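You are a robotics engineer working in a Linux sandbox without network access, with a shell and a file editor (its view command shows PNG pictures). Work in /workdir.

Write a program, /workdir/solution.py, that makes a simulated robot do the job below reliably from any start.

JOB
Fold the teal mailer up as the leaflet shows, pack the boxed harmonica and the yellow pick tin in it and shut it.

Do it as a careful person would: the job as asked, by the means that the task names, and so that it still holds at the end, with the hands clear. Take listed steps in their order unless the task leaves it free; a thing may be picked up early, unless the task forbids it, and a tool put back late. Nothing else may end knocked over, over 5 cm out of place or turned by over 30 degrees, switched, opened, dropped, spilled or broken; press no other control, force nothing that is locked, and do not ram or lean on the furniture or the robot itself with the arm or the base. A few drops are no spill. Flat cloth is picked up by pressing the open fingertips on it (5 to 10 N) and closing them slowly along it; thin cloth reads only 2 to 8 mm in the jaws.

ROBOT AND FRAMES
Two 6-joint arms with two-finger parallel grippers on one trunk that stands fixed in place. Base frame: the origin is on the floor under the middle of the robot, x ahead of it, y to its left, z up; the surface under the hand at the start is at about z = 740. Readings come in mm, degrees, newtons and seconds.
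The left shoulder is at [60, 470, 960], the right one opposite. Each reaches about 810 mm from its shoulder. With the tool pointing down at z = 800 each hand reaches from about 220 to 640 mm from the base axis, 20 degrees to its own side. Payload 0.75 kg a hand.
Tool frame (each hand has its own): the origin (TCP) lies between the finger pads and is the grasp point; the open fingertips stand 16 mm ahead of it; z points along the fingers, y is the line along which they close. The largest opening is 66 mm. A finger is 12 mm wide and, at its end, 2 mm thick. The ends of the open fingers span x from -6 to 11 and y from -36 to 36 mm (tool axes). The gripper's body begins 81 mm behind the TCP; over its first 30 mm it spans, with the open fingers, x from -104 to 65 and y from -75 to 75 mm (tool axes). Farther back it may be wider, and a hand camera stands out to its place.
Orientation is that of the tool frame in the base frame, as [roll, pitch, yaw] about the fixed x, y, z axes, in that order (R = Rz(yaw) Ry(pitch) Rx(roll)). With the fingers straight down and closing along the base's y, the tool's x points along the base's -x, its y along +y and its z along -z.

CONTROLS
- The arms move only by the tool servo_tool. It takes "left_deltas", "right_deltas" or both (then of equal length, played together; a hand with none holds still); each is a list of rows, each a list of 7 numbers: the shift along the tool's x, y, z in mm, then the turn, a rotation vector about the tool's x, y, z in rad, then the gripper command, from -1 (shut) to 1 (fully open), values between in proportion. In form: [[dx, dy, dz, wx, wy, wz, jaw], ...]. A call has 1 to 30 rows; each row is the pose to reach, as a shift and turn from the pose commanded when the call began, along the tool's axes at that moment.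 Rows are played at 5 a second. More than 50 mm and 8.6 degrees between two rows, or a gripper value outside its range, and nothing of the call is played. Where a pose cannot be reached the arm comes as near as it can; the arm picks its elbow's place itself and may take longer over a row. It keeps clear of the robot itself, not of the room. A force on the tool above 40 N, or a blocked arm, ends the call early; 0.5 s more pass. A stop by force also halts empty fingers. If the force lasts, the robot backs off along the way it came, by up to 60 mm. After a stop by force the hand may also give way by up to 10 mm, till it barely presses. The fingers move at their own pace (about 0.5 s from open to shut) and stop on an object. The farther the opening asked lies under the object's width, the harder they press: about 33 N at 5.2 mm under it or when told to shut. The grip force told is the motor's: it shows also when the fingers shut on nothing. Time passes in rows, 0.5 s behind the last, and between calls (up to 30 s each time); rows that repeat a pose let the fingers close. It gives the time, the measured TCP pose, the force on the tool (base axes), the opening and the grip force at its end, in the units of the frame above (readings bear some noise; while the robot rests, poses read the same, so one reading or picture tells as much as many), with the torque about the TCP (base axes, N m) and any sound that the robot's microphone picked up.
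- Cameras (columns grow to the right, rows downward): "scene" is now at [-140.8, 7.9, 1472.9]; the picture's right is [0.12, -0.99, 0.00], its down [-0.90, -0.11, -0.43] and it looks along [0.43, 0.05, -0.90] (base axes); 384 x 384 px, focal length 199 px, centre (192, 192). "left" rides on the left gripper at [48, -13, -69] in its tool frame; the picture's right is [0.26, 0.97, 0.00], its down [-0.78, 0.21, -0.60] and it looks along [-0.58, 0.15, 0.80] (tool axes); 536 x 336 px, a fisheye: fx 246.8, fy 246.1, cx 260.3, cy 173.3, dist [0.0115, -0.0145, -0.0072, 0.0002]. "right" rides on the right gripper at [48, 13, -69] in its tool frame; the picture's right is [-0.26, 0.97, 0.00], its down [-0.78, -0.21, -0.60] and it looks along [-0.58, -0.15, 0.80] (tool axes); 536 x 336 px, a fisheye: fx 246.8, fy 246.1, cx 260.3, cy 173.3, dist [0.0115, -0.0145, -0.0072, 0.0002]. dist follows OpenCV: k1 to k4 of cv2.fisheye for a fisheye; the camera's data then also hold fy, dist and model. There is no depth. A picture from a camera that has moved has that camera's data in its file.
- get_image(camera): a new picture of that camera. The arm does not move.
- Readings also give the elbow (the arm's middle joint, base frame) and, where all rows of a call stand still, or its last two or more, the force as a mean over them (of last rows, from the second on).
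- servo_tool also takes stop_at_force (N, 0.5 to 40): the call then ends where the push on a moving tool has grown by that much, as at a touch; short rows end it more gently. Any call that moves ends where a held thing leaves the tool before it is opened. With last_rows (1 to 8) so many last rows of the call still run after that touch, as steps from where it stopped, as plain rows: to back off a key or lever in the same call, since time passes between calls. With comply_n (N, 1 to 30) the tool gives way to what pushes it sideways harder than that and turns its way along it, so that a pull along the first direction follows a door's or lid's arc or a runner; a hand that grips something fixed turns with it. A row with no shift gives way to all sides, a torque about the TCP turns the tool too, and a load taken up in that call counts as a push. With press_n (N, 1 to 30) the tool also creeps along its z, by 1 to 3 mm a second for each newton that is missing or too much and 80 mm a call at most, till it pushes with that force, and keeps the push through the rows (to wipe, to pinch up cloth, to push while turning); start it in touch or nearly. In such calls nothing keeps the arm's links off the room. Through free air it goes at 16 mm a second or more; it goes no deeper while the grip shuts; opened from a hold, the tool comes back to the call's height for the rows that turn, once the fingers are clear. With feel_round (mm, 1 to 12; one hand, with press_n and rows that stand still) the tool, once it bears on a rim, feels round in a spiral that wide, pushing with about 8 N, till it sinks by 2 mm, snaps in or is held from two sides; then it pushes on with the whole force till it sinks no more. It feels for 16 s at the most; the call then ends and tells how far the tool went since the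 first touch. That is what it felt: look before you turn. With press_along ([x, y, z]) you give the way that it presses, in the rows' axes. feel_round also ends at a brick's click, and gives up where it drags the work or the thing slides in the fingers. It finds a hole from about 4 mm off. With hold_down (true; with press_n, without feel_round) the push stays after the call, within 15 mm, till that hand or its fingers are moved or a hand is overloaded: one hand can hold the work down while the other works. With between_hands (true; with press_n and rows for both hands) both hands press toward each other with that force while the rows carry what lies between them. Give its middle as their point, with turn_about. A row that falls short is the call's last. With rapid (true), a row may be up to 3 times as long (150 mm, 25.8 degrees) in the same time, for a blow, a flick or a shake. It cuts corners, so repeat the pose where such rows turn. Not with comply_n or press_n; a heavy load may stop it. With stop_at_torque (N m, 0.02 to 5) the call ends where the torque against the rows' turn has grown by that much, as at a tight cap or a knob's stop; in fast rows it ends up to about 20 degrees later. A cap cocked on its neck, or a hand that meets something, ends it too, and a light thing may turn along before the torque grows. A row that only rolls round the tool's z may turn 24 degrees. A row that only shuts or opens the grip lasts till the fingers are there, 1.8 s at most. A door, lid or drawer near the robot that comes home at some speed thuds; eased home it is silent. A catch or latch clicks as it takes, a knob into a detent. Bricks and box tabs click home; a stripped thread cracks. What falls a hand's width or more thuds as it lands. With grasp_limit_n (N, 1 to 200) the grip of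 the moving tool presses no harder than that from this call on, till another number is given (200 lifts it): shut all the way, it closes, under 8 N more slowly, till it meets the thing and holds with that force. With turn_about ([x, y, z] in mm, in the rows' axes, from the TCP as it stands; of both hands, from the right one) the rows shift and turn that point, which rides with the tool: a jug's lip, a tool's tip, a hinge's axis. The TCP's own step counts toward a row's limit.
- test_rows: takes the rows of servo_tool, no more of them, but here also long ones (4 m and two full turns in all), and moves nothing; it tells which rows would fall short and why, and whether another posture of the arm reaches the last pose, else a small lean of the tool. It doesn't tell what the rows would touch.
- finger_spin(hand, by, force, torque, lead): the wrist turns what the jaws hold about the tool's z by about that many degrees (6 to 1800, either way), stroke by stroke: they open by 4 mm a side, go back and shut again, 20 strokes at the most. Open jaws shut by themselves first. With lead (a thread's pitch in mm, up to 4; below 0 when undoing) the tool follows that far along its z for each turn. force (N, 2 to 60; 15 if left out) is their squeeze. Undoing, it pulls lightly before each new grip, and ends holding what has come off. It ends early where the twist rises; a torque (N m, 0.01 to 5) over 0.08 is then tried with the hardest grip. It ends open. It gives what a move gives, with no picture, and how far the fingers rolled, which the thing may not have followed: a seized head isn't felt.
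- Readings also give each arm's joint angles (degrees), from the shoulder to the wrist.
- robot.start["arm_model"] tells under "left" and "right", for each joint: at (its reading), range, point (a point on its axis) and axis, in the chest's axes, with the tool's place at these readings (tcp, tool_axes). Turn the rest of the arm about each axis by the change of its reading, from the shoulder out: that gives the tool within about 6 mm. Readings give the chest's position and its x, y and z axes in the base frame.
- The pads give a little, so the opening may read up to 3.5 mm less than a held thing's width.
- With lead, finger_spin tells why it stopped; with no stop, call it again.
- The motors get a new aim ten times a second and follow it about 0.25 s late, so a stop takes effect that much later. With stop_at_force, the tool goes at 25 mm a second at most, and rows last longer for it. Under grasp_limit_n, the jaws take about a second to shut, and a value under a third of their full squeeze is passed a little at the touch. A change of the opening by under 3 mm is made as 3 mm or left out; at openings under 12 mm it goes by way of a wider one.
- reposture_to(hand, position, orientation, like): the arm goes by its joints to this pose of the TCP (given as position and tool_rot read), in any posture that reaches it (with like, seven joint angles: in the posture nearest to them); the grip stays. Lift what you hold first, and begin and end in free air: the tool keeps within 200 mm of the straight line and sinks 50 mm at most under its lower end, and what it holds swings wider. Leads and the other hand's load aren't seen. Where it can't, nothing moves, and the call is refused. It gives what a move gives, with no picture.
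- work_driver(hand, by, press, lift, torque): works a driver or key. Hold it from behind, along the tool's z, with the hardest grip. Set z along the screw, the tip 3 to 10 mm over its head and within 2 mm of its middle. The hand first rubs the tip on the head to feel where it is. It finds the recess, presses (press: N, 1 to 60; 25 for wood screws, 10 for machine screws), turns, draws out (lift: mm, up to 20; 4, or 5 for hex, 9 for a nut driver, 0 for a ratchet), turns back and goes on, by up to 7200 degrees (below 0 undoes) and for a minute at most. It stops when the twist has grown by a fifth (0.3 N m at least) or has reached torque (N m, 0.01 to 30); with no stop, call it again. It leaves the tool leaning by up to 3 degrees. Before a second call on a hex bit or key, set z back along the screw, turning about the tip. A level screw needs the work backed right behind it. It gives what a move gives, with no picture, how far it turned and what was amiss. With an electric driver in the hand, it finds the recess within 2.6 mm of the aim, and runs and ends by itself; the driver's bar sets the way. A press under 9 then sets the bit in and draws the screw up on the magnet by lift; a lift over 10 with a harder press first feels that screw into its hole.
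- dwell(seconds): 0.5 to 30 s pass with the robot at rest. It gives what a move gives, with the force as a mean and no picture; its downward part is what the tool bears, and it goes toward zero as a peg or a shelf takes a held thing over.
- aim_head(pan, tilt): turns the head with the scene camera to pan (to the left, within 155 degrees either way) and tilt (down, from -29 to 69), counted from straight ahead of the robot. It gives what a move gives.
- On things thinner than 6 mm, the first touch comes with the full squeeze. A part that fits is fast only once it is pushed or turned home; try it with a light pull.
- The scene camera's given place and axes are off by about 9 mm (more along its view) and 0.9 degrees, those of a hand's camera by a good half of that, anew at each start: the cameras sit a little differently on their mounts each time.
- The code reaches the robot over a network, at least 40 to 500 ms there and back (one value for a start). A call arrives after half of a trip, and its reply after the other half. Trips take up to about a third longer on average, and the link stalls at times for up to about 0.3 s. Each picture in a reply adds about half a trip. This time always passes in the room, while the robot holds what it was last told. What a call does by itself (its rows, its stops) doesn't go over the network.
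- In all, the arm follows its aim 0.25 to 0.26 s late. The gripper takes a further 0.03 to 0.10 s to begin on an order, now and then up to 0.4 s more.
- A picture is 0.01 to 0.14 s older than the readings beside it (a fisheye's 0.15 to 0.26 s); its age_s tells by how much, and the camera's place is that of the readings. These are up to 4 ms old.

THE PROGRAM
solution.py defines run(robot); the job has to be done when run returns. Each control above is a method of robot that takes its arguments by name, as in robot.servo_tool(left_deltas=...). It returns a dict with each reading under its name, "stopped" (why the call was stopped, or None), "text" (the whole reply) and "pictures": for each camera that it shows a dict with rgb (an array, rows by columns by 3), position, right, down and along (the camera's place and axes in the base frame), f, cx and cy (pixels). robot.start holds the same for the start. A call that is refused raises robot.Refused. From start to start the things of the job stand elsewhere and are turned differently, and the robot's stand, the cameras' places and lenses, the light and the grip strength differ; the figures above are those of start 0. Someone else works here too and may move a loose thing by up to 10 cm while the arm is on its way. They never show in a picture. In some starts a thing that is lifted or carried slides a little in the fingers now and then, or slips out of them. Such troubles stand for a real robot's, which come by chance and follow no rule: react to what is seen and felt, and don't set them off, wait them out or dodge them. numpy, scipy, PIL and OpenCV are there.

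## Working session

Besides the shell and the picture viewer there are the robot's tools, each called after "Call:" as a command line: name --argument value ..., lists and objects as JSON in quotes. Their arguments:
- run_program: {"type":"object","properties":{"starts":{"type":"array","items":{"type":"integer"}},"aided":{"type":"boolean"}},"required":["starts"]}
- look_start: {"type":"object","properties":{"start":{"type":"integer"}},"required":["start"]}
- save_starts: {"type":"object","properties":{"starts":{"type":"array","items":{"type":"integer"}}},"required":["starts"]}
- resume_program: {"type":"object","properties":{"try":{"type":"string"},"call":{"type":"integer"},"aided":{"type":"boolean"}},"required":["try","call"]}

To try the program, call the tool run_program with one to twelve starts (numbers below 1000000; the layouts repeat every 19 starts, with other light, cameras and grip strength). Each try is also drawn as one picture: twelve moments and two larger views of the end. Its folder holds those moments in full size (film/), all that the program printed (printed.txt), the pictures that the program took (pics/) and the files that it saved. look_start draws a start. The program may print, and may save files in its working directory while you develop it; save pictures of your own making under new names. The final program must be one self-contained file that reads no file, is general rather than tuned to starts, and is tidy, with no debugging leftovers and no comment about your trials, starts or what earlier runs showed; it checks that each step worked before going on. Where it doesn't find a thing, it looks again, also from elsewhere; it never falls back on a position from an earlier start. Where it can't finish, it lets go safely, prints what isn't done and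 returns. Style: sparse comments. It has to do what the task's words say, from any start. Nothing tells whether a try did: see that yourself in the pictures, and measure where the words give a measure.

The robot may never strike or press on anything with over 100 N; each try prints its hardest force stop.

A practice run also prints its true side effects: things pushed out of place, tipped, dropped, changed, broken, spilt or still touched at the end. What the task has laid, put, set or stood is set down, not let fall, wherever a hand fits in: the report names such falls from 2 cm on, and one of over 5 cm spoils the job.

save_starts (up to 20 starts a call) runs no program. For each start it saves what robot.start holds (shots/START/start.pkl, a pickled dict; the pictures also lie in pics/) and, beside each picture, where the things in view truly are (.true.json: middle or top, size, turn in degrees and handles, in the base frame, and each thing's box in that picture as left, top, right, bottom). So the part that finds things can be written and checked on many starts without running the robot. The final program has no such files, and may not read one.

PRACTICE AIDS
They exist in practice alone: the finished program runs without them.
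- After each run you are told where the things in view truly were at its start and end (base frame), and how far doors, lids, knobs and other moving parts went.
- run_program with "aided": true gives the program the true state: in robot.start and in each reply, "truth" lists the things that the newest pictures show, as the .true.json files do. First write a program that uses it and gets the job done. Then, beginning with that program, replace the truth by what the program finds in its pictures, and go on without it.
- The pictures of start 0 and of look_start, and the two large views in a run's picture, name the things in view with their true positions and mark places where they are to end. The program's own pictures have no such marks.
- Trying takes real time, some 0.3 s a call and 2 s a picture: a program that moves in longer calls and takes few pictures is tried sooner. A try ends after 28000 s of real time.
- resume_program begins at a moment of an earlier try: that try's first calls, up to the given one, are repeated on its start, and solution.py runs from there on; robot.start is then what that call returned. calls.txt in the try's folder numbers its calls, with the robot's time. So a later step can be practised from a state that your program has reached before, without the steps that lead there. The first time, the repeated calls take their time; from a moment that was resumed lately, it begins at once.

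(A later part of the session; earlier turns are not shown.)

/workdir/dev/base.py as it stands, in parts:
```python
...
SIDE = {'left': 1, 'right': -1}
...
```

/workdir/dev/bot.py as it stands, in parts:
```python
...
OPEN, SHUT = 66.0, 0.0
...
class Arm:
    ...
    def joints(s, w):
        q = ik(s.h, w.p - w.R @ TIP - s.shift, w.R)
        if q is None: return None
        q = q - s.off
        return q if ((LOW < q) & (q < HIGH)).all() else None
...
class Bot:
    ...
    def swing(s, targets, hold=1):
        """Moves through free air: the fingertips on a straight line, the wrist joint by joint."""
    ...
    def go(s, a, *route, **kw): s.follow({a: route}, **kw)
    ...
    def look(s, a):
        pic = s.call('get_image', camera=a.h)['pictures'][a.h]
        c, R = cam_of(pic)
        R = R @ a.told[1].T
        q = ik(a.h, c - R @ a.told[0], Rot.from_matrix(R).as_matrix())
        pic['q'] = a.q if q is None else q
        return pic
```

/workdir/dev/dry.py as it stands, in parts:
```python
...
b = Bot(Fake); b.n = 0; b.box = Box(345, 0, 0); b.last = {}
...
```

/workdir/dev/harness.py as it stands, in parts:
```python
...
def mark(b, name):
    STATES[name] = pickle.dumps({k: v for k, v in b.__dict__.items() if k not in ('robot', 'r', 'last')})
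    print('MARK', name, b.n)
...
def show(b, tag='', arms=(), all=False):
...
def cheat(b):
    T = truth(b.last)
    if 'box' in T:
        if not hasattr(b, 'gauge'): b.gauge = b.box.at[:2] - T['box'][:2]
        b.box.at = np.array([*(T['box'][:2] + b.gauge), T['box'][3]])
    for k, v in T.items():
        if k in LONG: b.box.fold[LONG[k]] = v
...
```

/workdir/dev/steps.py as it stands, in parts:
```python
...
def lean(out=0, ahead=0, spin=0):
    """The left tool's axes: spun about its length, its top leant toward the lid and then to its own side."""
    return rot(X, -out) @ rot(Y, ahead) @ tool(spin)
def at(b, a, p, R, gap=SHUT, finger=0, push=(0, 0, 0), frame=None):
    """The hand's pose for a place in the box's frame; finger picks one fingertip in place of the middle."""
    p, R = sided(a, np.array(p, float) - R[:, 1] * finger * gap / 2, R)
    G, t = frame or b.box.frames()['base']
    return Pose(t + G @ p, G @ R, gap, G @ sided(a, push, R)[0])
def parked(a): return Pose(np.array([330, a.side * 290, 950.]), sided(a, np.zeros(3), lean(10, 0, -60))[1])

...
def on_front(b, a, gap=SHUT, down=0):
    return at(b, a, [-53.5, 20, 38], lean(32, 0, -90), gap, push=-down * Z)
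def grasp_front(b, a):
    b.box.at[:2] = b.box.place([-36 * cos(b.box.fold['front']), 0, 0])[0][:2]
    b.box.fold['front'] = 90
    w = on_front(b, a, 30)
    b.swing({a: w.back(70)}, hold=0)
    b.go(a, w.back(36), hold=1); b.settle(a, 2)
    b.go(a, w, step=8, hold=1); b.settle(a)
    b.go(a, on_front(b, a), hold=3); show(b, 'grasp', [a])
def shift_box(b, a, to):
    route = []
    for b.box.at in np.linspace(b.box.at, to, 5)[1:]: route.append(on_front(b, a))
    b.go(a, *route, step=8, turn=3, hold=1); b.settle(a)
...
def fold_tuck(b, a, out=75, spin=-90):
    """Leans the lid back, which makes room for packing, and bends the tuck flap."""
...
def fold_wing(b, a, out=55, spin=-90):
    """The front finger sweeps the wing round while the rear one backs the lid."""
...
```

```bash
cd /workdir/dev; cat steps.py
```

```text
MIRROR = np.diag([1., -1, 1])
def sided(a, p, R):
    """A point and axes given for the left hand, mirrored for the right one."""
    return (np.array(p, float), R) if a.side > 0 else (MIRROR @ p, MIRROR @ R @ MIRROR)
def lean(out=0, ahead=0, spin=0):
    """The left tool's axes: spun about its length, its top leant toward the lid and then to its own side."""
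    return rot(X, -out) @ rot(Y, ahead) @ tool(spin)
def at(b, a, p, R, gap=SHUT, finger=0, push=(0, 0, 0), frame=None):
    """The hand's pose for a place in the box's frame; finger picks one fingertip in place of the middle."""
    p, R = sided(a, np.array(p, float) - R[:, 1] * finger * gap / 2, R)
    G, t = frame or b.box.frames()['base']
    return Pose(t + G @ p, G @ R, gap, G @ sided(a, push, R)[0])
def parked(a): return Pose(np.array([330, a.side * 290, 950.]), sided(a, np.zeros(3), lean(10, 0, -60))[1])

def hold(b, a, p, R, gap=OPEN, force=9, high=60):
    w = at(b, a, [*p, 4], R, gap)
    b.swing({a: w.back(high)}, hold=0)
    b.go(a, w.back(10), hold=1); b.settle(a, 2.5)
    b.go(a, w, w.but(push=-force * Z), step=4)
def let_go(b, a, high=60):
    w = a.goal.but(push=0 * Z)
    b.go(a, w, w.back(8), w.back(high), step=15)

def drag(b, goal):
    """Slides the flat blank by two fingertips in the notches between its back ears and wings."""
    arms, start = list(b.arms.values()), b.box.at
    def notch(a, y, z, push=0):
        leans = [(out, ahead) for out in (15, 25, 35, 45, 55) for ahead in (0, -10, -20, -30)]
        pose = lambda l, y, z, push=0: at(b, a, [118, y, z + 3], lean(*l, -90), push=-push * Z)
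        return pose(max(leans, key=lambda l: min(a.ease(pose(l, 95, 0), pose(l, 125, 40)), 25) + .4 * l[1] - .02 * abs(l[0] - 30)), y, z, push)
    b.swing({a: notch(a, 125, 40) for a in arms})
    b.follow({a: [notch(a, 112, 7)] for a in arms}, hold=1)
    for a in arms: b.settle(a, 2)
    b.follow({a: [notch(a, 110, 0), notch(a, 110, 0, 1.2), notch(a, 88, 0, 1.2)] for a in arms}, step=4); show(b, 'notch', arms)
    routes = {a: [] for a in arms}
    for b.box.at in np.linspace(start, goal, 5)[1:]:
        for a in arms: routes[a].append(notch(a, 90, 0, 1.2))
    b.follow(routes, step=6, turn=2, hold=1); show(b, 'moved', arms)
    b.follow({a: [notch(a, 100, 0), notch(a, 106, 8), notch(a, 125, 40)] for a in arms}, step=15)

def about(b, a, crease, out, R):
    """Poses of the outer fingertip at radius r and some degrees round a crease that lies on the table."""
    finger = np.sign(out @ R[:, 1])
    toe = 4.85 * abs(R[2, 0]) + max(0, -2.2 * finger * R[2, 1])
    def tip(r, deg, gap=OPEN, shift=0):
        return at(b, a, np.r_[crease, toe] + r * (out * cos(deg) + Z * sin(deg)) + shift, R, gap, finger)
    return tip
def pry(b, a, name, tip, r):
    """Bends a flat panel off the table by the friction of a fingertip on its cut edge; each go leaves it a little higher."""
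    inward = tip(r - 1, 0).p - tip(r, 0).p
    reach = tip(r, 0).p - [60, 470 * a.side, 0]
    askew = math.degrees(math.atan2(np.cross(inward, reach)[2], inward @ reach))
    # The arm is stiff along its reach, and only a push near that line keeps the finger from skidding.
    push = 14 * rot(Z, np.clip(.65 * askew, -20, 20)) @ inward
    b.swing({a: tip(r + 6, 0).moved(45 * Z)})
    for _ in range(8):
        b.go(a, tip(r + 7, 0).moved(5 * Z), hold=1); b.settle(a, 2)
        b.go(a, tip(r + 6, 0).but(push=-3.5 * Z), *[tip(r - 3, 0).but(push=6.5 * inward - 3.5 * Z)] * 3,
             tip(r - 2, 0).but(push=push - 3 * Z), step=3)
        b.go(a, *[tip(r - 2, t).but(push=push) for t in (0, 0, 0, *range(1, 9), *range(10, 31, 2))]); show(b, 'up', [a])
        b.go(a, tip(r, 30), tip(r + 14, 30), hold=1)
        see(b, [a], name)
        if b.box.fold[name] > 8: return
    raise Trouble(f'the {name} panel does not come off the table')
def scoop(tip, r, **kw):
    """Fingertip poses that take a pried panel from its slant up to 60 degrees."""
    return [tip(r + 5, 2, **kw), *[tip(k * r, t, **kw) for k, t in ((.95, 2), (.83, 9), (.75, 23), (.72, 40), (.73, 54))]]

def raise_back(b, a):
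    o = b.other(a)
    hold(b, o, (70, 50), lean(20, 0, -90), force=16)
    z = -np.array([sin(35), cos(35), 0])
    flat = np.array([np.cross(Z, z), Z, z]).T
    def grip(wall, ear, gap=SHUT, finger=0, down=0):
        p, R = b.box.place([88, 110, CARD], flat, 'left back ear', back=wall, left_back_ear=ear)
        G, t = b.box.frames()['base']
        return at(b, a, (p - t) @ G + G.T @ R[:, 1] * finger * CARD, G.T @ R, gap, finger, -down * Z)
    tip = about(b, a, (86, 84.8), Y, rot(X, 50) @ flat)
    pry(b, a, a.h + ' back ear', tip, 49)
    b.go(a, tip(56, 1), tip(41, 1), tip(37, 12), tip(35, 30), grip(0, 50, OPEN, -1), step=3); show(b, 'lift', [a])
    b.go(a, grip(0, 50, 8, -1), step=4); show(b, 'closing', [a])
    b.go(a, grip(0, 50), hold=3); show(b, 'grip', [a])
    let_go(b, o); b.swing({o: parked(o)})
    mark(b, 'gripped')
    path = lambda wall, down=0: grip(wall, np.interp(wall, [0, 45, 90, 120, 155], [50, 35, 0, -20, -35]), down=down)
    start, route = b.box.at.copy(), []
    for wall in range(10, 91, 10):
        b.box.at = start + (np.array([385, 0, 0]) - start) * np.clip((wall - 20) / 70, 0, 1)
        route.append(path(wall))
    b.go(a, *route[:3], step=8, turn=3); show(b, '30', [a])
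    b.go(a, *route[3:6], step=8, turn=3); show(b, '60', [a])
    b.go(a, *route[6:], step=8, turn=3); show(b, '90', [a])
    for wall in (105, 120, 135, 150):
        b.go(a, path(wall, 5), turn=3, hold=1); show(b, wall, [a])
    b.call('dwell', seconds=5)
    b.go(a, *map(path, range(140, 89, -10)), turn=3, hold=1); show(b, 'back', [a])
    b.go(a, grip(90, 10), hold=1)
    b.go(a, grip(90, 10, 30), hold=2); show(b, 'open', [a])
    b.go(a, grip(90, 10, 30).back(60)); show(b, 'away', [a])

def raise_front(b, a):
    o = b.other(a)
    hold(b, o, (24, -3), lean(0, 20, 0), force=16); show(b, 'hold', [o])
    tip = about(b, a, (-53.5, 30), -X, rot(Y, -12) @ lean(35, 0, -90))
    pry(b, a, 'front', tip, 61)
    b.go(a, *scoop(tip, 61), step=3); show(b, 'scoop', [a])
    push = lambda deg: tip(50, deg, gap=24, shift=40 * Y)
    b.go(a, tip(47, 65, shift=10 * Y), tip(49, 76, gap=44, shift=25 * Y), push(88), step=4); show(b, '90', [a, o])
    for wall in (110, 130, 145, 155):
        b.go(a, *[push(t - 5) for t in (wall - 10, wall - 5, wall)], step=4, hold=1); show(b, wall, [a, o])
    b.call('dwell', seconds=5)
    b.go(a, *map(push, range(140, 69, -10)), step=6, hold=1); show(b, 'back', [a, o])
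    b.go(a, push(70).moved(30 * Z), push(70).back(90))
    let_go(b, o); show(b, 'done', [a, o])

def on_front(b, a, gap=SHUT, down=0):
    return at(b, a, [-53.5, 20, 38], lean(32, 0, -90), gap, push=-down * Z)
def grasp_front(b, a):
    b.box.at[:2] = b.box.place([-36 * cos(b.box.fold['front']), 0, 0])[0][:2]
    b.box.fold['front'] = 90
    w = on_front(b, a, 30)
    b.swing({a: w.back(70)}, hold=0)
    b.go(a, w.back(36), hold=1); b.settle(a, 2)
    b.go(a, w, step=8, hold=1); b.settle(a)
    b.go(a, on_front(b, a), hold=3); show(b, 'grasp', [a])
def shift_box(b, a, to):
    route = []
    for b.box.at in np.linspace(b.box.at, to, 5)[1:]: route.append(on_front(b, a))
    b.go(a, *route, step=8, turn=3, hold=1); b.settle(a)
def release_front(b, a):
    b.go(a, on_front(b, a), hold=1)
    b.go(a, on_front(b, a, 30), hold=1)
    b.go(a, on_front(b, a, 30).back(70), step=15)

def fold_ear(b, a, wall, to):
    e = 1 if wall == 'back' else -1
    R = lean(44, -27, -184) if e > 0 else lean(45, -3, -175)
    def tip(deg, force=0, r=38):
        along, normal = np.array([-e * sin(deg), cos(deg), 0]), np.array([e * cos(deg), sin(deg), 0])
        return at(b, a, [e * (53.5 + 22 * cos(b.box.fold[wall])), 84.8, 24] + r * along + 6.5 * normal, R, push=-force * normal)
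    start = b.box.fold[f'{a.h} {wall} ear'] - 18
    b.swing({a: tip(start, r=65).back(60)}, hold=0)
    b.go(a, tip(start, r=65), tip(start), step=12)
    for t in (60, 120):
        b.go(a, *[tip(t, max(t, 0) / 60) for t in np.linspace(start, t, 6)], step=6, hold=1); show(b, t, [a]); start = t
    b.go(a, *[tip(t, max(t, 0) / 60) for t in np.linspace(start, to, 6)], step=6, hold=1); show(b, to, [a, b.other(a)])
    b.insist(a, a.goal.push / np.linalg.norm(a.goal.push), 6); show(b, a.goal.push, [a, b.other(a)])
    b.go(a, *[tip(t, (t - 80) / 30) for t in np.linspace(to, 80, 5)], tip(70), step=8)
    b.go(a, tip(70).back(90)); show(b, 'away', [a])

def tip_box(b, a, deg):
    """The hand on the front wall tips the box up about the base's edge on its own side."""
    G, pivot = rot(X, -deg), np.array([0, 88, 0])
    return at(b, a, pivot + G @ ([-53.5, 20, 38] - pivot) + deg / 4 * Z, G @ lean(32, 0, -90))
def raise_side(b, a):
    o = b.other(a)
    under = lambda y, z, gap=OPEN: at(b, a, [-15, y, z], lean(50, 10, 0), gap, 1)
    b.swing({a: under(240, 50)}, hold=0)
    b.go(o, tip_box(b, o, 8), hold=1); show(b, 'tipped', [o])
    b.go(a, under(232, 14), hold=1); b.settle(a, 2)
    b.go(a, under(195, 13), step=8); show(b, 'under', [a])
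    b.follow({a: [under(194, 20), under(189, 35)], o: [on_front(b, o), on_front(b, o, down=8)]}, step=6, hold=1); show(b, 'down', [a, o])
    b.go(a, *[under(*k) for k in ((170, 66, 56), (140, 89, 46), (103, 98, 46), (80, 98, 46), (62, 91, 46))], step=6, hold=2); show(b, 'up', [a])
    b.go(a, under(90, 100, 46), under(140, 92, 46), under(185, 75, 46), step=10); show(b, 'rest', [a])
    b.go(a, under(200, 130, 46))
def roll_side(b, a):
    o = b.other(a)
    def jaws(y, z, out, gap): return at(b, a, [-5, y, z], lean(out, np.interp(out, [0, 30], [-14, -22]), -180), gap, 1)
    b.swing({a: jaws(185, 115, 30, 50)}, hold=0)
    b.go(a, jaws(175, 72, 30, 50), hold=1); b.settle(a, 2); show(b, 'ready', [a])
    b.go(a, *[jaws(*k) for k in ((124, 90, 28, 50), (98, 91, 26, 50), (76, 82, 25, 52), (65, 73, 25, 49))], step=5); show(b, 'over', [a])
    b.go(a, *[jaws(*k) for k in ((56, 67, 25, 44), (51, 60, 22, 43), (50, 49, 14, 42), (52, 37, 6, 39), (58, 26, 0, 33))], step=5); show(b, 'down', [a])
    pinch = lambda gap, z, up=0: at(b, a, [-5, 84.8, z], lean(0, -14, -180), gap, push=up * Z)
    b.go(o, on_front(b, o, down=5))
    clicks = b.clicks
    for k in ((22, 29, 0), (14, 30, 2), (0, 31, 3), (0, 31, 3)):
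        b.go(a, pinch(*k), hold=3); show(b, k, [a])
    b.go(a, pinch(0, 31, -18), hold=5, grasp_limit_n=7); show(b, ('seat', b.clicks - clicks), [a])
    b.go(a, pinch(0, 25), pinch(24, 25), hold=2, grasp_limit_n=200); show(b, 'open', [a])
    top = lambda z, force=0, gap=SHUT: at(b, a, [-5, 83.5, z], lean(12, -14, -180), gap, push=-force * Z)
    b.go(a, top(80, gap=24), step=12, hold=1); a.learn(.3)
    b.go(a, top(74), hold=3); b.settle(a); show(b, 'near', [a])
    b.go(a, top(65), top(65, 16), step=3, hold=2); show(b, 'press', [a])
    b.go(a, top(66), top(80), at(b, a, [-5, 115, 95], lean(12, -14, -180))); show(b, 'off', [a])
def right_back(b, a, to):
    """Pushes the back wall upright by the lid's wing."""
    def tip(wall, off=0):
        p, _ = b.box.place([172, 105, -6 - off], on='left wing', back=wall)
        G, t = b.box.frames()['base']
        return at(b, a, (p - t) @ G, lean(45, 22, 0))
    now = b.box.fold['back']
    b.swing({a: tip(now, 14).back(70)}, hold=0)
    b.go(a, tip(now, 14), hold=1); b.settle(a, 2)
    b.go(a, tip(to), step=5, hold=2); show(b, 'upright', [a])
    b.go(a, tip(now, 10), tip(now, 10).back(60)); show(b, 'off', [a])

def fold_tuck(b, a, out=75, spin=-90):
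    """Leans the lid back, which makes room for packing, and bends the tuck flap."""
    def grip(lid, tuck, gap=SHUT): return at(b, a, [0, 54, 30], lean(out, 0, spin), gap, frame=b.box.upright('tuck', lid=lid, tuck=tuck))
    w = grip(b.box.fold['lid'], 0, 40)
    b.swing({a: w.back(60)}, hold=0)
    b.go(a, w.back(30), hold=1); b.settle(a, 2)
    b.go(a, w, step=12); b.go(a, w.but(gap=SHUT), hold=3); show(b, 'grip', [a])
    for k in ((-15, 20), (-29, 50), (-29, 80), (-29, 108)):
        b.go(a, grip(*k), turn=4, hold=1); show(b, k, [a, b.other(a)])
    b.call('dwell', seconds=2)
    b.go(a, grip(-24, 85), grip(-15, 60), turn=4, hold=1); show(b, 'back', [a])
    b.go(a, grip(-15, 60, 24), hold=2)
    b.go(a, grip(-15, 60, 24).back(60), step=15); show(b, 'away', [a])
    b.box.fold.update(lid=-15, tuck=60)

def fold_wing(b, a, out=55, spin=-90):
    """The front finger sweeps the wing round while the rear one backs the lid."""
    def tip(deg, r=38, squeeze=0):
        x, y = [0, 77] + r * np.array([-sin(deg), cos(deg)]) + 4 * np.array([cos(deg), sin(deg)])
        return at(b, a, [x, y, 62], lean(out, 0, spin), max(3 - x - squeeze, 0), -np.sign(-spin), frame=b.box.upright('lid'))
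    b.swing({a: tip(-25).back(60)}, hold=0)
    b.go(a, tip(-25).back(25), hold=1); b.settle(a, 2)
    b.go(a, tip(-25), step=12)
    for lo, hi in ((-25, 45), (45, 90), (90, 125), (125, 155)):
        b.go(a, *map(tip, np.linspace(lo, hi, 6)[1:]), step=6, hold=1); show(b, hi, [a, b.other(a)])
    b.go(a, tip(160, squeeze=5), hold=2); show(b, 'squeeze', [a]); print(b.last.get(a.h + '_grip_force'))
    b.call('dwell', seconds=5)
    b.go(a, *map(tip, range(150, 69, -10)), step=8)
    b.go(a, tip(70).back(60)); show(b, 'away', [a])
    b.box.fold[a.h + ' wing'] = 94
```

```bash
cd /workdir/dev; cat harness.py e1.py mk.py dry.py; cat /tmp/pre.py; cat opt.py geo.py lib.py
```

```text
import base64, copy
np.set_printoptions(suppress=True, linewidth=220, precision=2)
LOG = []
SHORT = {'front wall': 'F', 'back wall': 'B', 'lid': 'lid', 'tuck flap': 'tuck'}
for _s in ('left', 'right'):
    for _n, _k in (('front ear', 'fe'), ('back ear', 'be'), ('outer wall', 'o'), ('wall top', 't'), ('inner wall', 'i'), ('lid wing', 'w')): SHORT[f'{_s} {_n}'] = _s[0].upper() + _k
def truth(r):
    T = {}
    for t in r.get('truth') or []:
        n = t['name'].replace('teal mailer ', '')
        if n in SHORT: T[SHORT[n]] = t['now']
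        elif n == 'teal mailer': T['box'] = (*t['centre'], t['yaw'] + 90, t['tilt'])
        elif n[:6] in ('boxed ', 'yellow'): T[n[:6]] = (*t['centre'], t['yaw'])
    return T
def _call(s, name, **kw):
    r = getattr(s.robot, name)(**kw)
    s.n = getattr(s, 'n', 0) + 1
    s.last = r
    LOG.append(dict(n=s.n, name=name, kw=kw, r=r, state=copy.deepcopy({k: v for k, v in s.__dict__.items() if k not in ('robot', 'last')})))
    extra = [l for l in r['text'].split('\n') if not l.startswith(('time_s', 'left_', 'right_', 'chest', 'head', 'left joints', 'right joints', 'taken'))]
    if extra: print('TEXT', s.n, extra)
    return r
Bot.call = _call
STATES = {}
def mark(b, name):
    STATES[name] = pickle.dumps({k: v for k, v in b.__dict__.items() if k not in ('robot', 'r', 'last')})
    print('MARK', name, b.n)
SHOWN = {}
def fmt(v): return ','.join(f'{x + 0:.0f}'.replace('-0', '0') for x in np.round(v))
def show(b, tag='', arms=(), all=False):
    T = truth(b.last)
    T = {k: v for k, v in T.items() if all or np.abs(np.subtract(v, SHOWN.get(k, 0))).max() > .6}
    SHOWN.update(T)
    G, t = b.box.frames()['base']
    if 'box' in T: T['box'] = '/'.join(f'{v:.0f}' for v in np.array(T['box']) + [*getattr(b, 'gauge', (0, 0)), -741, 0, 0])
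    for k in ('boxed ', 'yellow'):
        if k in T: T[k] = '/'.join(f'{v:.0f}' for v in T[k])
    print(b.n, tag, *[f'{a.h[0]}:{fmt((a.pose()[0] - t) @ G)} e{fmt(a.error() @ G)} w{a.width}' for a in arms],
          ' '.join(f'{k}={v}' for k, v in sorted(T.items()) ))
def cheat(b):
    T = truth(b.last)
    if 'box' in T:
        if not hasattr(b, 'gauge'): b.gauge = b.box.at[:2] - T['box'][:2]
        b.box.at = np.array([*(T['box'][:2] + b.gauge), T['box'][3]])
    for k, v in T.items():
        if k in LONG: b.box.fold[LONG[k]] = v
def see(b, arms, *names):
    for a in arms: b.look(a); cheat(b)
LONG = {'F': 'front', 'B': 'back', 'lid': 'lid', 'tuck': 'tuck'}
for _s in SIDE:
    for _n, _k in (('front ear', 'fe'), ('back ear', 'be'), ('outer', 'o'), ('top', 't'), ('inner', 'i'), ('wing', 'w')): LONG[_s[0].upper() + _k] = f'{_s} {_n}'
def resume(robot):
    b = Bot.__new__(Bot)
    import io
    class U(pickle.Unpickler):
        def find_class(s, m, n): return globals()[n] if n in ('Arm', 'Box', 'Bot', 'Pose') else super().find_class(m, n)
    b.__dict__.update(U(io.BytesIO(base64.b64decode(STATE))).load())
    b.robot, b.last = robot, robot.start
    for a in b.arms.values(): a.read(b.last)
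    return b
import sys, types
_m = types.ModuleType('devmod'); sys.modules['devmod'] = _m
for _n in ('Arm', 'Box', 'Pose'):
    if _n in globals(): globals()[_n].__module__ = 'devmod'; setattr(_m, _n, globals()[_n])
def run(robot):
    b = resume(robot) if STATE else Bot(robot)
    try: main(b)
    except Exception:
        import traceback; print(traceback.format_exc()[-900:])
    finally:
        pickle.dump(LOG, open('log.pkl', 'wb')); pickle.dump(STATES, open('states.pkl', 'wb'))
def park(b): b.swing({a: parked(a) for a in b.arms.values()})
def view(b, a, p=(0, 115, 110), R=lean(30, 0, -90)):
    b.swing({a: at(b, a, p, R, OPEN)}, hold=2); b.look(a); cheat(b)
def main(b):
    calibrate(b); park(b); b.look(b.L); b.look(b.R); cheat(b); mark(b, 'cal')
    s = 1 if b.box.at[2] > 0 else -1
    drag(b, (330, -20 * s, 47 * s)); cheat(b)
    park(b); mark(b, 'dragged')
    raise_front(b, b.R if s > 0 else b.L); cheat(b); park(b); mark(b, 'front')
    raise_back(b, b.L if s > 0 else b.R); cheat(b); park(b); mark(b, 'back')
    for a in (b.L, b.R):
        o = b.other(a)
        grasp_front(b, o); shift_box(b, o, (390, 15 * a.side, -15 * a.side)); b.go(o, on_front(b, o, down=7), hold=1); show(b, 'held', [o])
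        view(b, a)
        fold_ear(b, a, 'back', 152); fold_ear(b, a, 'front', 138)
        view(b, a); mark(b, 'ears' + a.h)
        if a is b.L: release_front(b, o); park(b); cheat(b)
    for a in (b.R, b.L):
        o = b.other(a)
        b.swing({a: parked(a)})
        if a is b.L: grasp_front(b, o)
        shift_box(b, o, (392, -38 * a.side, 18 * a.side)); show(b, 'held', [o])
        if a is b.R: right_back(b, a, 92)
        raise_side(b, a); mark(b, 'raised' + a.h)
        roll_side(b, a); mark(b, 'rolled' + a.h)
        view(b, a); release_front(b, o); park(b); cheat(b); show(b, all=True)
    mark(b, 'walls')
import sys, pickle, base64, glob
# mk.py experiment.py [run-number call|mark]
argv = sys.argv[:]
parts = open('dev/parts').read().split()
src = ''.join(open(f'dev/{f}.py').read() for f in parts + ['harness'])
st = ''
if len(argv) > 2:
    d = glob.glob(f'runs/{int(argv[2]):03d}_*' if argv[2].isdigit() else f'runs/{argv[2]}')[0]
    S = pickle.load(open(d + '/states.pkl', 'rb'))
    if argv[3].isdigit():
        if int(argv[3]) in S: raw = S[int(argv[3])]
        else:
            exec(open('dev/lib.py').read())
            e = [e for e in pickle.load(open(d + '/log.pkl', 'rb')) if e['n'] == int(argv[3])][0]
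            raw = pickle.dumps(e['state'])
    else:
        raw = S[argv[3]]
    st = base64.b64encode(raw).decode()
    print(d, [l for l in open(d + '/printed.txt') if l.startswith('MARK ' + argv[3] + ' ')])
open('solution.py', 'w').write(src + f'\nSTATE = {st!r}\n' + ''.join(open(f).read() for f in argv[1].split(',')))
compile(open('solution.py').read(), 'solution.py', 'exec')
# dry.py 'code' : runs steps without the robot and reports what comes near
exec(open('dev/lib.py').read())
class Fake: start = pickle.load(open('shots/4/start.pkl', 'rb'))
b = Bot(Fake); b.n = 0; b.box = Box(345, 0, 0); b.last = {}
ROWS = []; LIM = 8; FING = False
def play(s, paths, **kw):
    s.n += 1; near = {}; lo, hi = np.full(6, 999.), np.full(6, -999.)
    n = len(next(iter(paths.values())))
    for i in range(n):
        for a, path in paths.items():
            q, w = path[i]
            if abs(q - a.aim).max() > 25: near['JUMP'] = round(abs(q - a.aim).max())
            a.aim = a.q = q; a.goal = w; a.width = max(w.gap, 3); lo, hi = np.minimum(lo, q), np.maximum(hi, q)
        if i % 3 and i != n - 1: continue
        for a in paths:
            o = s.other(a).goal
            for k, v in clear(a.h, *a.goal[:3], s.box, None, o[:3], lim=LIM).items():
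                if k == 'JOINT': near[k] = v
                elif FING or k[0] != 'f' or '/o' in k or 'plate' in k: near[a.h[0] + ':' + k] = min(v, near.get(a.h[0] + ':' + k, 99))
    ROWS.append((copy.deepcopy(s.box), [a.goal[:3] for a in s.arms.values()]))
    import inspect
    fr = [f for f in inspect.stack()[1:] if f.function not in ('swing', 'follow', 'go', 'settle')][0]
    if near: print(s.n, fr.function, ''.join(a.h[0] for a in paths), n, near)
Bot.play = play
Bot.call = lambda s, name, **kw: {}
Bot.look = lambda s, a: None
def show(b, tag='', *a, **k): print('  --', b.n, tag)
def mark(b, n): pass
def cheat(b): pass
def see(b, arms, *names):
    for n in names: b.box.fold[n] = max(b.box.fold[n], 12)
def pic(*ns, **kw): cv2.imwrite('v/d.png', np.vstack([draw(ROWS[n - 1][0], ROWS[n - 1][1], **kw) for n in ns]))
for a in b.arms.values(): a.goal = parked(a); a.aim = a.q = a.joints(a.goal)
Arm.error = lambda s: np.zeros(3)
exec(sys.argv[1])
def walls():
    for h in SIDE:
        for k in ('front ear','back ear','outer','top','inner'): b.box.fold[f'{h} {k}']=90
    b.box.fold.update(front=90,back=88.5)
def put(a,w): a.goal=w; a.aim=a.q=a.joints(w)
def score(a, poses, skip, other=None, lim=30):
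    worst = (99, '')
    for w, fold in poses:
        q = a.joints(w)
        if q is None: return (-99, 'ik')
        worst = min(worst, (a.ease(w) * 1.5, 'joint'))
        for k, v in clear(a.h, *w[:3], b.box, fold, other, lim=lim, fine=True).items():
            if k == 'JOINT': continue
            if k[0] == 'f' and k.split('/')[1] in skip: 
                if v < -.5 + skip[k.split('/')[1]]: worst = min(worst, (v, k))
                continue
            worst = min(worst, (v, k))
    return round(float(worst[0]), 1), worst[1]
def search(f, lo, hi, n=150, m=250, keep=4, seed=0):
    rng = np.random.default_rng(seed); lo, hi = np.array(lo, float), np.array(hi, float)
    pop = sorted([(f(x), tuple(x)) for x in lo + (hi - lo) * rng.random((n, len(lo)))], reverse=True)[:keep]
    for s, x in pop:
        x = np.array(x)
        for i in range(m):
            y = np.clip(x + (hi - lo) * rng.normal(size=len(x)) * .12 * (1 - .85 * i / m) * (rng.random(len(x)) < .5), lo, hi)
            t = f(y)
            if t[0] >= s[0]: s, x = t, y
        print(s, x.round().astype(int).tolist(), flush=True)
from scipy.spatial import ConvexHull
def cuboid(x, y, z): return np.array([[a, b, c] for a in x for b in y for c in z], float)
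def hand_hulls(w):
    H = {}
    for s in (1, -1):
        P = []
        for k, xa, xb, ya, yb in ((0, -1.2, 8.5, 0, 2.2), (60, -23.1, 20.7, 6.1, 27.8), (97, -25, 25, 8, 30)):
            P += [[x, s * (w / 2 + y), 15.7 - k] for x in (xa, xb) for y in (ya, yb)]
        H['f+' if s > 0 else 'f-'] = np.array(P)
    H['rail'] = cuboid((-15, 17), (-75, 75), (-80, -106))
    H['mount'] = cuboid((-104, -62), (-23, 23), (-97, -150))
    H['arm'] = cuboid((-62, -20), (-23, 23), (-118, -155))
    H['cam'] = cuboid((36, 66), (-26, 26), (-64, -92))
    H['body'] = cuboid((-27, 29), (-33, 33), (-106, -215))
    return {k: v - TIP for k, v in H.items()}
def dense(P, ds=6):
    h = ConvexHull(P); out = []
    for tri in P[h.simplices]:
        n = int(max(np.linalg.norm(tri - np.roll(tri, 1, 0), axis=1)) / ds) + 1
        out += [tri[0] + (tri[1] - tri[0]) * i / n + (tri[2] - tri[0]) * j / n for i in range(n + 1) for j in range(n + 1 - i)]
    return np.unique(np.round(out), axis=0), np.unique(h.equations.round(5), axis=0)
_HC = {}
def hand(w):
    w = round(w)
    if w not in _HC: _HC[w] = {k: (*dense(v, 8), v) for k, v in hand_hulls(w).items()}
    return _HC[w]
def panel_points(ds=6):
    out = {}
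    for n, (_, _, _, line) in PANELS.items():
        L = np.array(line, np.float32); lo, hi = L.min(0), L.max(0)
        P = [(x, y) for x in np.arange(lo[0], hi[0], ds) for y in np.arange(lo[1], hi[1], ds) if cv2.pointPolygonTest(L, (float(x), float(y)), False) >= 0]
        for a, c in zip(L, np.roll(L, 1, 0)): P += list(np.linspace(a, c, int(np.linalg.norm(a - c) / 2.5) + 2))
        out[n] = np.c_[np.array(P), np.full(len(P), CARD)]
    return out
PP = panel_points()
def sdist(P, eq): return (eq[:, :3] @ P.T + eq[:, 3:]).max(0).min()
def clear(h, p, R, w, box=None, fold=None, other=None, lim=12, fine=False):
    rd = (lambda v: round(v, 1)) if fine else round
    """near things of a hand pose"""
    out = {}
    q = ik(h, p - R @ TIP, R)
    if q is None: out['REACH'] = 0
    elif not (q[1] < 66 and q[2] > 28 and 8 < q[4] < 120 and abs(q[5]) < 166 and abs(q[3]) < 166): out['JOINT'] = tuple(q.round().astype(int).tolist())
    H = hand(w)
    if box is not None: BP = {n: (PP[n] @ G.T + t - p) @ R for n, (G, t) in box.frames(fold).items()}
    for k, (P, eq, V) in H.items():
        Q = P @ R.T + p
        z = (V @ R.T + p)[:, 2].min() - TABLE
        if z < lim and (k[0] != 'f' or z < -1): out[k + '/table'] = rd(z)
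        d = np.maximum(Q[:, 0] - 165, Q[:, 2] - 835).min()
        if d < lim: out[k + '/plate'] = rd(d)
        if box is not None:
            for n, S in BP.items():
                d = sdist(S, eq) - CARD
                if d < (lim if k[0] != 'f' or fine else 3): out[k + '/' + n] = rd(d)
        if other is not None:
            p2, R2, w2 = other
            for k2, (_, eq2, _) in hand(w2).items():
                d = sdist((Q - p2) @ R2, eq2)
                if d < lim + 8: out[k + '/o' + k2] = rd(d)
    return out
def draw(box, hands, fold=None, views=((0, 90), (-90, 0), (180, 0), (-130, 30)), sc=1.0, size=420):
    faces = []
    for n, (G, t) in box.frames(fold).items():
        L = np.array(PANELS[n][3]); faces.append((np.c_[L, np.full(len(L), CARD)] @ G.T + t, (150, 150, 40)))
    for p, R, w in hands:
        for k, V in hand_hulls(w).items():
            Q = V @ R.T + p
            faces += [(Q[s], (60, 60, 200) if k == 'cam' else (110, 110, 110)) for s in ConvexHull(V).simplices]
    ims = []
    for az, el in views:
        d = rot(Z, az) @ rot(Y, -el) @ X if el != 90 else Z
        r = np.cross(Z, d) if el != 90 else -Y
        r /= np.linalg.norm(r); u = np.cross(d, r)
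        im = np.full((size, size, 3), 235, np.uint8); zb = np.full((size, size), -1e9); c0 = np.r_[box.at[:2], TABLE + 70]
        gx, gy = np.meshgrid(np.arange(size), np.arange(size))
        for P, col in faces:
            Q = np.c_[(P - c0) @ r * sc + size / 2, -(P - c0) @ u * sc + size / 2, (P - c0) @ d]
            m = np.zeros((size, size), np.uint8); cv2.fillPoly(m, [np.round(Q[:, :2]).astype(np.int32)], 1)
            e = np.zeros((size, size), np.uint8)
            if col[0] == 150: cv2.polylines(e, [np.round(Q[:, :2]).astype(np.int32)], True, 1)
            k = np.linalg.lstsq(np.c_[Q[:, :2], np.ones(len(Q))], Q[:, 2], rcond=1e-6)[0]
            z = np.clip(k[0] * gx + k[1] * gy + k[2], Q[:, 2].min(), Q[:, 2].max())
            n = np.linalg.svd(P - P.mean(0))[2][2]
            w = (m > 0) & (z > zb); zb[w] = z[w]; im[w] = np.array(col) * (.6 + .4 * abs(n @ np.array([.3, .5, .81]))); im[w & (e > 0)] = 0
        if el == 0: cv2.line(im, (0, int(size / 2 + 70 * sc)), (size, int(size / 2 + 70 * sc)), (0, 100, 200))
        ims.append(im)
    return np.hstack(ims)
import sys, types, glob
for f in open('dev/parts').read().split(): exec(open(f'dev/{f}.py').read())
exec(open('dev/harness.py').read())
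def load(n): return pickle.load(open(glob.glob(f'runs/{n:03d}_*')[0] + '/log.pkl', 'rb'))
def jac(h, q):
    p, R = fk(h, q); J = np.zeros((6, 6))
    for j in range(6):
        d = np.zeros(6); d[j] = .01
        p2, R2 = fk(h, q + d); J[:3, j] = (p2 - p) / 1000 / math.radians(.01); J[3:, j] = Rot.from_matrix(R2 @ R.T).as_rotvec() / math.radians(.01)
    return J
exec(open('dev/geo.py').read())
exec(open('dev/opt.py').read())
def loadd(d): return pickle.load(open(glob.glob(f'runs/{d}*')[0] + '/log.pkl', 'rb'))
def trace(d, lo, hi, hands=SIDE):
    for e in loadd(d):
        if not lo <= e['n'] <= hi: continue
        st, r = e['state'], e['r']
        if 'left_position' not in r: print(e['n'], e['name']); continue
        G, t = st['box'].frames()['base']; out = []
        for h in hands:
            a = st['arms'][h]; q = ik(h, np.array(r[h + '_position'], float), rpy(r[h + '_tool_rot']))
            p = a.pose(q)[0]
            out.append(f"{h[0]}{len(e['kw'].get(h + '_deltas', []))} {((p - t) @ G).round().astype(int)} e{((p - a.goal.p) @ G).round().astype(int)} f{(np.array(r[h + '_ft_force']) @ G).round().astype(int)} w{r[h + '_grip_width']}")
        T = truth(r)
        print(e['n'], *out, {k: v for k, v in T.items() if k == 'box' or (np.isscalar(v) and abs(v) > 2)})
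```

```bash
cd /workdir; sed -i 's/def fold_tuck(b, a, out=75, spin=-90)/def fold_tuck(b, a, out=65, spin=90)/' dev/steps.py; cat > /tmp/pre.py <<'E'
def walls():
    for h in SIDE:
        for k in ('front ear','back ear','outer','top','inner'): b.box.fold[f'{h} {k}']=90
    b.box.fold.update(front=90,back=88.5)
def put(a,w): a.goal=w; a.aim=a.q=a.joints(w)
E
cat dev/e2.py; python3 dev/dry.py '
exec(open("/tmp/pre.py").read()); walls()
b.box.at=np.array([385.,-32,18])
a,o=b.L,b.R
grasp_front(b,o); shift_box(b,o,(380,0,-10))
fold_tuck(b,a)
b.swing({a:parked(a)})
fold_wing(b,a)
'
```

```text
def main(b):
    a, o = b.R, b.L
    pinch = lambda gap, z=31, up=0: at(b, a, [-5, 84.8, z], lean(0, -14, -180), gap, push=up * Z)
    def rep(t): show(b, t, [a]); print('   ', a.force, b.last[a.h + '_grip_force'])
    b.go(a, pinch(0, 31, 0), hold=4, grasp_limit_n=7); rep('lim7')
    b.go(a, pinch(0, 31, -6), hold=3); rep(6)
    b.go(a, pinch(0, 31, -12), hold=3); rep(12)
    b.go(a, pinch(0, 31, -18), hold=3); rep(18)
    b.go(a, pinch(0, 31, -24), hold=3); rep(24)
  -- 4 grasp
5 shift_box r 13 {'r:rail/lid': -2, 'r:rail/right wing': -9}
  -- 9 grip
  -- 10 (-15, 20)
  -- 11 (-29, 50)
  -- 12 (-29, 80)
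  -- 13 (-29, 108)
  -- 14 back
  -- 16 away
  -- 21 45
  -- 22 90
  -- 23 125
24 fold_wing l 6 {'l:cam/left wing': -1}
  -- 24 155
25 fold_wing l 3 {'l:cam/left wing': -3}
  -- 25 squeeze
None
26 fold_wing l 9 {'l:cam/left wing': 0}
  -- 27 away
```

```bash
cd /workdir; ls runs | tail -20; ls runs/047_start4 runs/047_start4/film; tail -30 runs/047_start4/printed.txt | cut -c1-250
```

```text
032_start4
033_start4
034_start4
035_start4
036_start4
037_start4
038_start4
039_start4
040_start4
041_start4
042_start4
043_start4
044_start4
045_start4
046_start4
047_start4
048_start10
048_start2
048_start3
049_start10
runs/047_start4:
calls.txt
film
film.png
log.pkl
pics
printed.txt
solution.py
states.pkl

runs/047_start4/film:
00_669s.png
01_669s.png
02_669s.png
03_704s.png
04_704s.png
05_704s.png
06_704s.png
07_704s.png
08_704s.png
09_714s.png
10_714s.png
11_714s.png
270  B=87.8 F=90.1 Lbe=89.5 Li=107.2 Lo=89.9 Lt=73.0 Lw=0.1 Rbe=89.5 Rfe=89.5 Ri=98.6 Ro=89.6 Rt=80.7 box=(391.8, -35.3, 3.0, 16.0, 1.0) boxed =(427.0, 414.0, 750.0, -150.0) yellow=(335.0, -280.0, 748.0, -90.0)
271 -6 l:[-2 86 29] e[ 2.8  1.1 -1.1] w8.4 Li=106.6 box=(390.8, -36.3, 1.0, 17.0, 0.0)
[ 2.7 -2.5 13.7]
272 -12 l:[-2 86 29] e[ 2.8  1.1 -0.3] w8.4 Lt=73.8
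[-1.5  1.6 21.4]
273 -18 l:[-2 86 28] e[2.9 0.8 0.4] w8.4 Li=105.6 Lt=74.6
[-4.5  6.2 29.5]
TEXT 274 ['heard: click, click']
274 16 l:[-3 86 20] e[ 2.2  1.2 -8.5] w9.0 B=88.9 Li=99.4 Lt=81.0
[-0.2  2.1 18.4] 14.8
275 10 l:[-6 90  8] e[ -1.3   5.1 -20. ] w9.2 box=(387.8, -33.3, 1.0, 18.0, 0.0)
[  4.9 -10.3   8.8] 7.2
276 6 l:[-7 90  8] e[ -1.5   5.6 -20.3] w9.0 box=(386.8, -33.3, 1.0, 18.0, 0.0)
[ 4.1 -7.7  9. ] 6.8
277 open l:[-4 85 25] e[ 1.1  0.5 -2. ] w24.1 Li=98.3 box=(387.8, -32.3, 2.0, 17.0, 1.0)
279 near l:[-4 85 74] e[ 1.5 -0.1  0.2] w0.0 
280 press l:[-5 86 62] e[ 0.3  0.8 -3. ] w0.0 Li=90.8 Lt=88.5 box=(385.8, -32.3, 1.0, 18.0, 1.0)
281 off l:[ -3 114  95] e[ 2.1 -0.7  0.4] w0.0 Li=89.2 Lt=90.1
MARK rolled 281
287  F=89.9 Lo=89.5 Lt=90.1 Lw=-0.2 Rbe=89.5 Rfe=89.5 Ri=98.6 Ro=89.6 Rt=80.7 Rw=0.4 box=(384.8, -32.3, 0.0, 18.0, 0.0) boxed =(427.0, 414.0, 750.0, -150.0) lid=-0.1 tuck=0.0 yellow=(335.0, -280.0, 748.0, -90.0)
MARK walls 287
```

```bash
cd /workdir; cat > dev/e2.py <<'E'
def park(b): b.swing({a: parked(a) for a in b.arms.values()})
def view(b, a, p=(0, 115, 110), R=lean(30, 0, -90)):
    b.swing({a: at(b, a, p, R, OPEN)}, hold=2); b.look(a); cheat(b)
def main(b):
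    cheat(b)
    a, o = b.L, b.R
    grasp_front(b, o); shift_box(b, o, (380, 0, -10)); b.go(o, on_front(b, o, down=8), hold=1); show(b, 'held', [o])
    view(b, a, (-20, 150, 130)); mark(b, 'held')
    fold_tuck(b, a); mark(b, 'tuck')
    view(b, a, (-20, 150, 130)); show(b, all=True)
    fold_wing(b, a); mark(b, 'wing')
    view(b, a, (-20, 150, 130)); show(b, all=True)
E
python3 dev/mk.py dev/e2.py 47 walls
```

```text
runs/047_start4 ['MARK walls 287\n']
```

Call:
resume_program --try "047_start4" --call 287 --aided true

```text
start 4: the program ran to its end; ended at 807 s after 46 calls; force stops 0; side effects: fan box front is still touched; picture: runs/050_start4/film.png
truly, at the start (base frame, mm): teal mailer middle [334.0, 8.0, 741.0], turned -81.0 degrees; boxed harmonica middle [427.0, 414.0, 750.0], turned -150.0 degrees; teal mailer inside top [338.0, 9.0, 743.0], turned -81.0 degrees; yellow pick tin middle [335.0, -280.0, 748.0], turned -90.0 degrees; teal mailer right front ear middle [269.0, -111.0, 741.0], turned to -0.0 degrees (shut 90.0, open 0.0); teal mailer left inner wall middle [306.0, 192.0, 741.0], turned to 0.0 degrees (shut 90.0, open 0.0); teal mailer left wall top middle [311.0, 160.0, 741.0], turned to 0.0 degrees (shut 90.0, open 0.0); teal mailer front wall middle [252.0, -4.0, 741.0], turned to 0.0 degrees (shut 90.0, open 0.0); teal mailer right outer wall middle [352.0, -109.0, 741.0], turned to -0.0 degrees (shut 90.0, open 0.0); teal mailer left back ear middle [399.0, 128.0, 741.0], turned to 0.0 degrees (shut 90.0, open 0.0); teal mailer left outer wall middle [316.0, 126.0, 741.0], turned to -0.0 degrees (shut 90.0, open 0.0); teal mailer right wall top middle [358.0, -143.0, 741.0], turned to 0.0 degrees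 (shut 90.0, open 0.0); teal mailer right inner wall middle [363.0, -176.0, 741.0], turned to 0.0 degrees (shut 90.0, open 0.0); teal mailer left lid wing middle [484.0, 132.0, 741.0], turned to 0.0 degrees (shut 90.0, open 0.0); teal mailer right back ear middle [432.0, -86.0, 741.0], turned to 0.0 degrees (shut 90.0, open 0.0); teal mailer left front ear middle [236.0, 103.0, 741.0], turned to -0.0 degrees (shut 90.0, open 0.0)
truly, at the end (base frame, mm): teal mailer middle [375.0, -2.0, 742.0], turned -98.0 degrees; boxed harmonica middle [427.0, 414.0, 750.0], turned -150.0 degrees; teal mailer inside top [379.0, -3.0, 744.0], turned -98.0 degrees; yellow pick tin middle [335.0, -280.0, 748.0], turned -90.0 degrees; teal mailer front wall middle [321.0, 5.0, 772.0], turned to 90.3 degrees (shut 90.0, open 0.0); teal mailer right front ear middle [333.0, -82.0, 771.0], turned to 89.5 degrees (shut 90.0, open 0.0); teal mailer right inner wall middle [363.0, -83.0, 774.0], turned to 98.6 degrees (shut 90.0, open 0.0); teal mailer right wall top middle [362.0, -86.0, 804.0], turned to 80.7 degrees (shut 90.0, open 0.0); teal mailer left lid wing middle [433.0, 90.0, 856.0], turned to 7.0 degrees (shut 90.0, open 0.0); teal mailer right outer wall middle [362.0, -90.0, 773.0], turned to 89.6 degrees (shut 90.0, open 0.0); teal mailer left wall top middle [385.0, 82.0, 803.0], turned to 90.1 degrees (shut 90.0, open 0.0); teal mailer back wall middle [427.0, -9.0, 774.0], turned to 90.9 degrees (shut 90.0, open 0.0); teal mailer left inner wall middle [385.0, 79.0, 773.0], turned to 89.3 degrees (shut 90.0, open 0.0); teal mailer lid middle [422.0, -9.0, 856.0], turned to 1.7 degrees (shut 90.0, open 0.0); teal mailer left outer wall middle [386.0, 86.0, 773.0], turned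 to 89.6 degrees (shut 90.0, open 0.0); teal mailer right lid wing middle [409.0, -107.0, 856.0], turned to 0.4 degrees (shut 90.0, open 0.0)
truly, parts that move: teal mailer right front ear turns from 90 (shut) to 0 (open) degrees: -0 at the start, -0 to 89.5 on the way, 89.5 at the end; teal mailer left inner wall turns from 90 (shut) to 0 (open) degrees: 0 at the start, 0 to 107.2 on the way, 89.3 at the end; teal mailer left wall top turns from 90 (shut) to 0 (open) degrees: 0 at the start, 0 to 90.1 on the way, 90.1 at the end; teal mailer front wall turns from 90 (shut) to 0 (open) degrees: 0 at the start, 0 to 91.3 on the way, 90.3 at the end; teal mailer right outer wall turns from 90 (shut) to 0 (open) degrees: -0 at the start, -0 to 89.6 on the way, 89.6 at the end; teal mailer left back ear turns from 90 (shut) to 0 (open) degrees: 0 at the start, 0 to 89.7 on the way, 89.5 at the end; teal mailer left outer wall turns from 90 (shut) to 0 (open) degrees: -0 at the start, -0 to 90.2 on the way, 89.6 at the end; teal mailer right wall top turns from 90 (shut) to 0 (open) degrees: 0 at the start, 0 to 80.7 on the way, 80.7 at the end
295 grasp r:-52,-22,37 e1,-2,-1 w1.7 B=89.4 F=89.9 Lbe=89.5 Li=89.2 Lo=89.5 Lt=90.1 Rbe=89.5 Rfe=89.5 Ri=98.6 Ro=89.6 Rt=80.7 box=385/-33/1/17/0 boxed =427/414/750/-150 yellow=335/-280/748/-90
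297 held r:-54,-21,36 e0,-1,-2 w1.7 box=379/-1/1/-10/0
MARK held 299
307 grip l:59,53,200 e4,-1,4 w1.7 box=379/-1/0/-10/0 lid=-1.9 tuck=1.1
308 (-15, 20) l:79,53,198 e-1,-1,5 w2.0 r:-53,-20,36 e0,-1,-2 w1.7 B=86.2 lid=-8.8 tuck=15.3
309 (-29, 50) l:95,51,189 e0,-3,8 w2.0 r:-52,-20,36 e1,-2,-2 w1.7 B=84.6 box=380/-2/0/-11/0 lid=-19.7 tuck=43.7
310 (-29, 80) l:79,51,180 e-3,-3,8 w2.0 r:-52,-20,36 e1,-2,-2 w1.7 tuck=74.1
311 (-29, 108) l:75,51,164 e-1,-3,6 w1.7 r:-51,-20,36 e1,-2,-2 w1.7 B=85.2 lid=-20.8 tuck=103.5
313 back l:60,51,188 e-1,-3,4 w1.7 B=88.3 lid=-12.2 tuck=58.5
315 away l:42,108,203 e-1,0,1 w23.8 B=89.1 box=380/-2/1/-11/0 tuck=57.8
MARK tuck 315
317  B=89.3 F=89.7 Li=89.2 Lo=89.5 Lt=90.1 Lw=-0.2 Rbe=89.5 Rfe=89.5 Ri=98.6 Ro=89.6 Rt=80.7 box=380/-2/1/-11/0 boxed =427/414/750/-150 lid=-8.4 yellow=335/-280/748/-90
324 45 l:57,115,123 e4,9,-3 w26.9 r:-53,-20,36 e1,-1,-2 w1.7 B=91.3 F=91.2 Lw=12.8 box=380/-2/3/-11/2 lid=-0.7
325 90 l:54,92,128 e8,11,1 w40.3 r:-53,-20,36 e0,-2,-2 w2.0 Lw=14.8 box=380/-2/3/-11/3 lid=9.6
326 125 l:56,69,127 e7,11,1 w37.2 r:-53,-20,36 e0,-2,-2 w2.0 lid=11.8
327 155 l:60,52,126 e5,8,1 w22.4 r:-53,-20,36 e0,-2,-2 w2.0 Lw=11.7 lid=8.6
328 squeeze l:59,51,125 e4,8,0 w14.3 Lw=10.5 lid=7.9
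0.0
331 away l:52,146,156 e-2,3,-4 w36.7 F=90.4 Lw=7.0 box=376/3/2/-8/2 lid=1.7
MARK wing 331
333  B=90.9 F=90.3 Li=89.3 Lo=89.6 Lt=90.1 Lw=7.0 Rfe=89.5 Ri=98.6 Ro=89.6 Rt=80.7 Rw=0.4 box=376/3/1/-8/1 boxed =427/414/750/-150 lid=1.7 yellow=335/-280/748/-90
```

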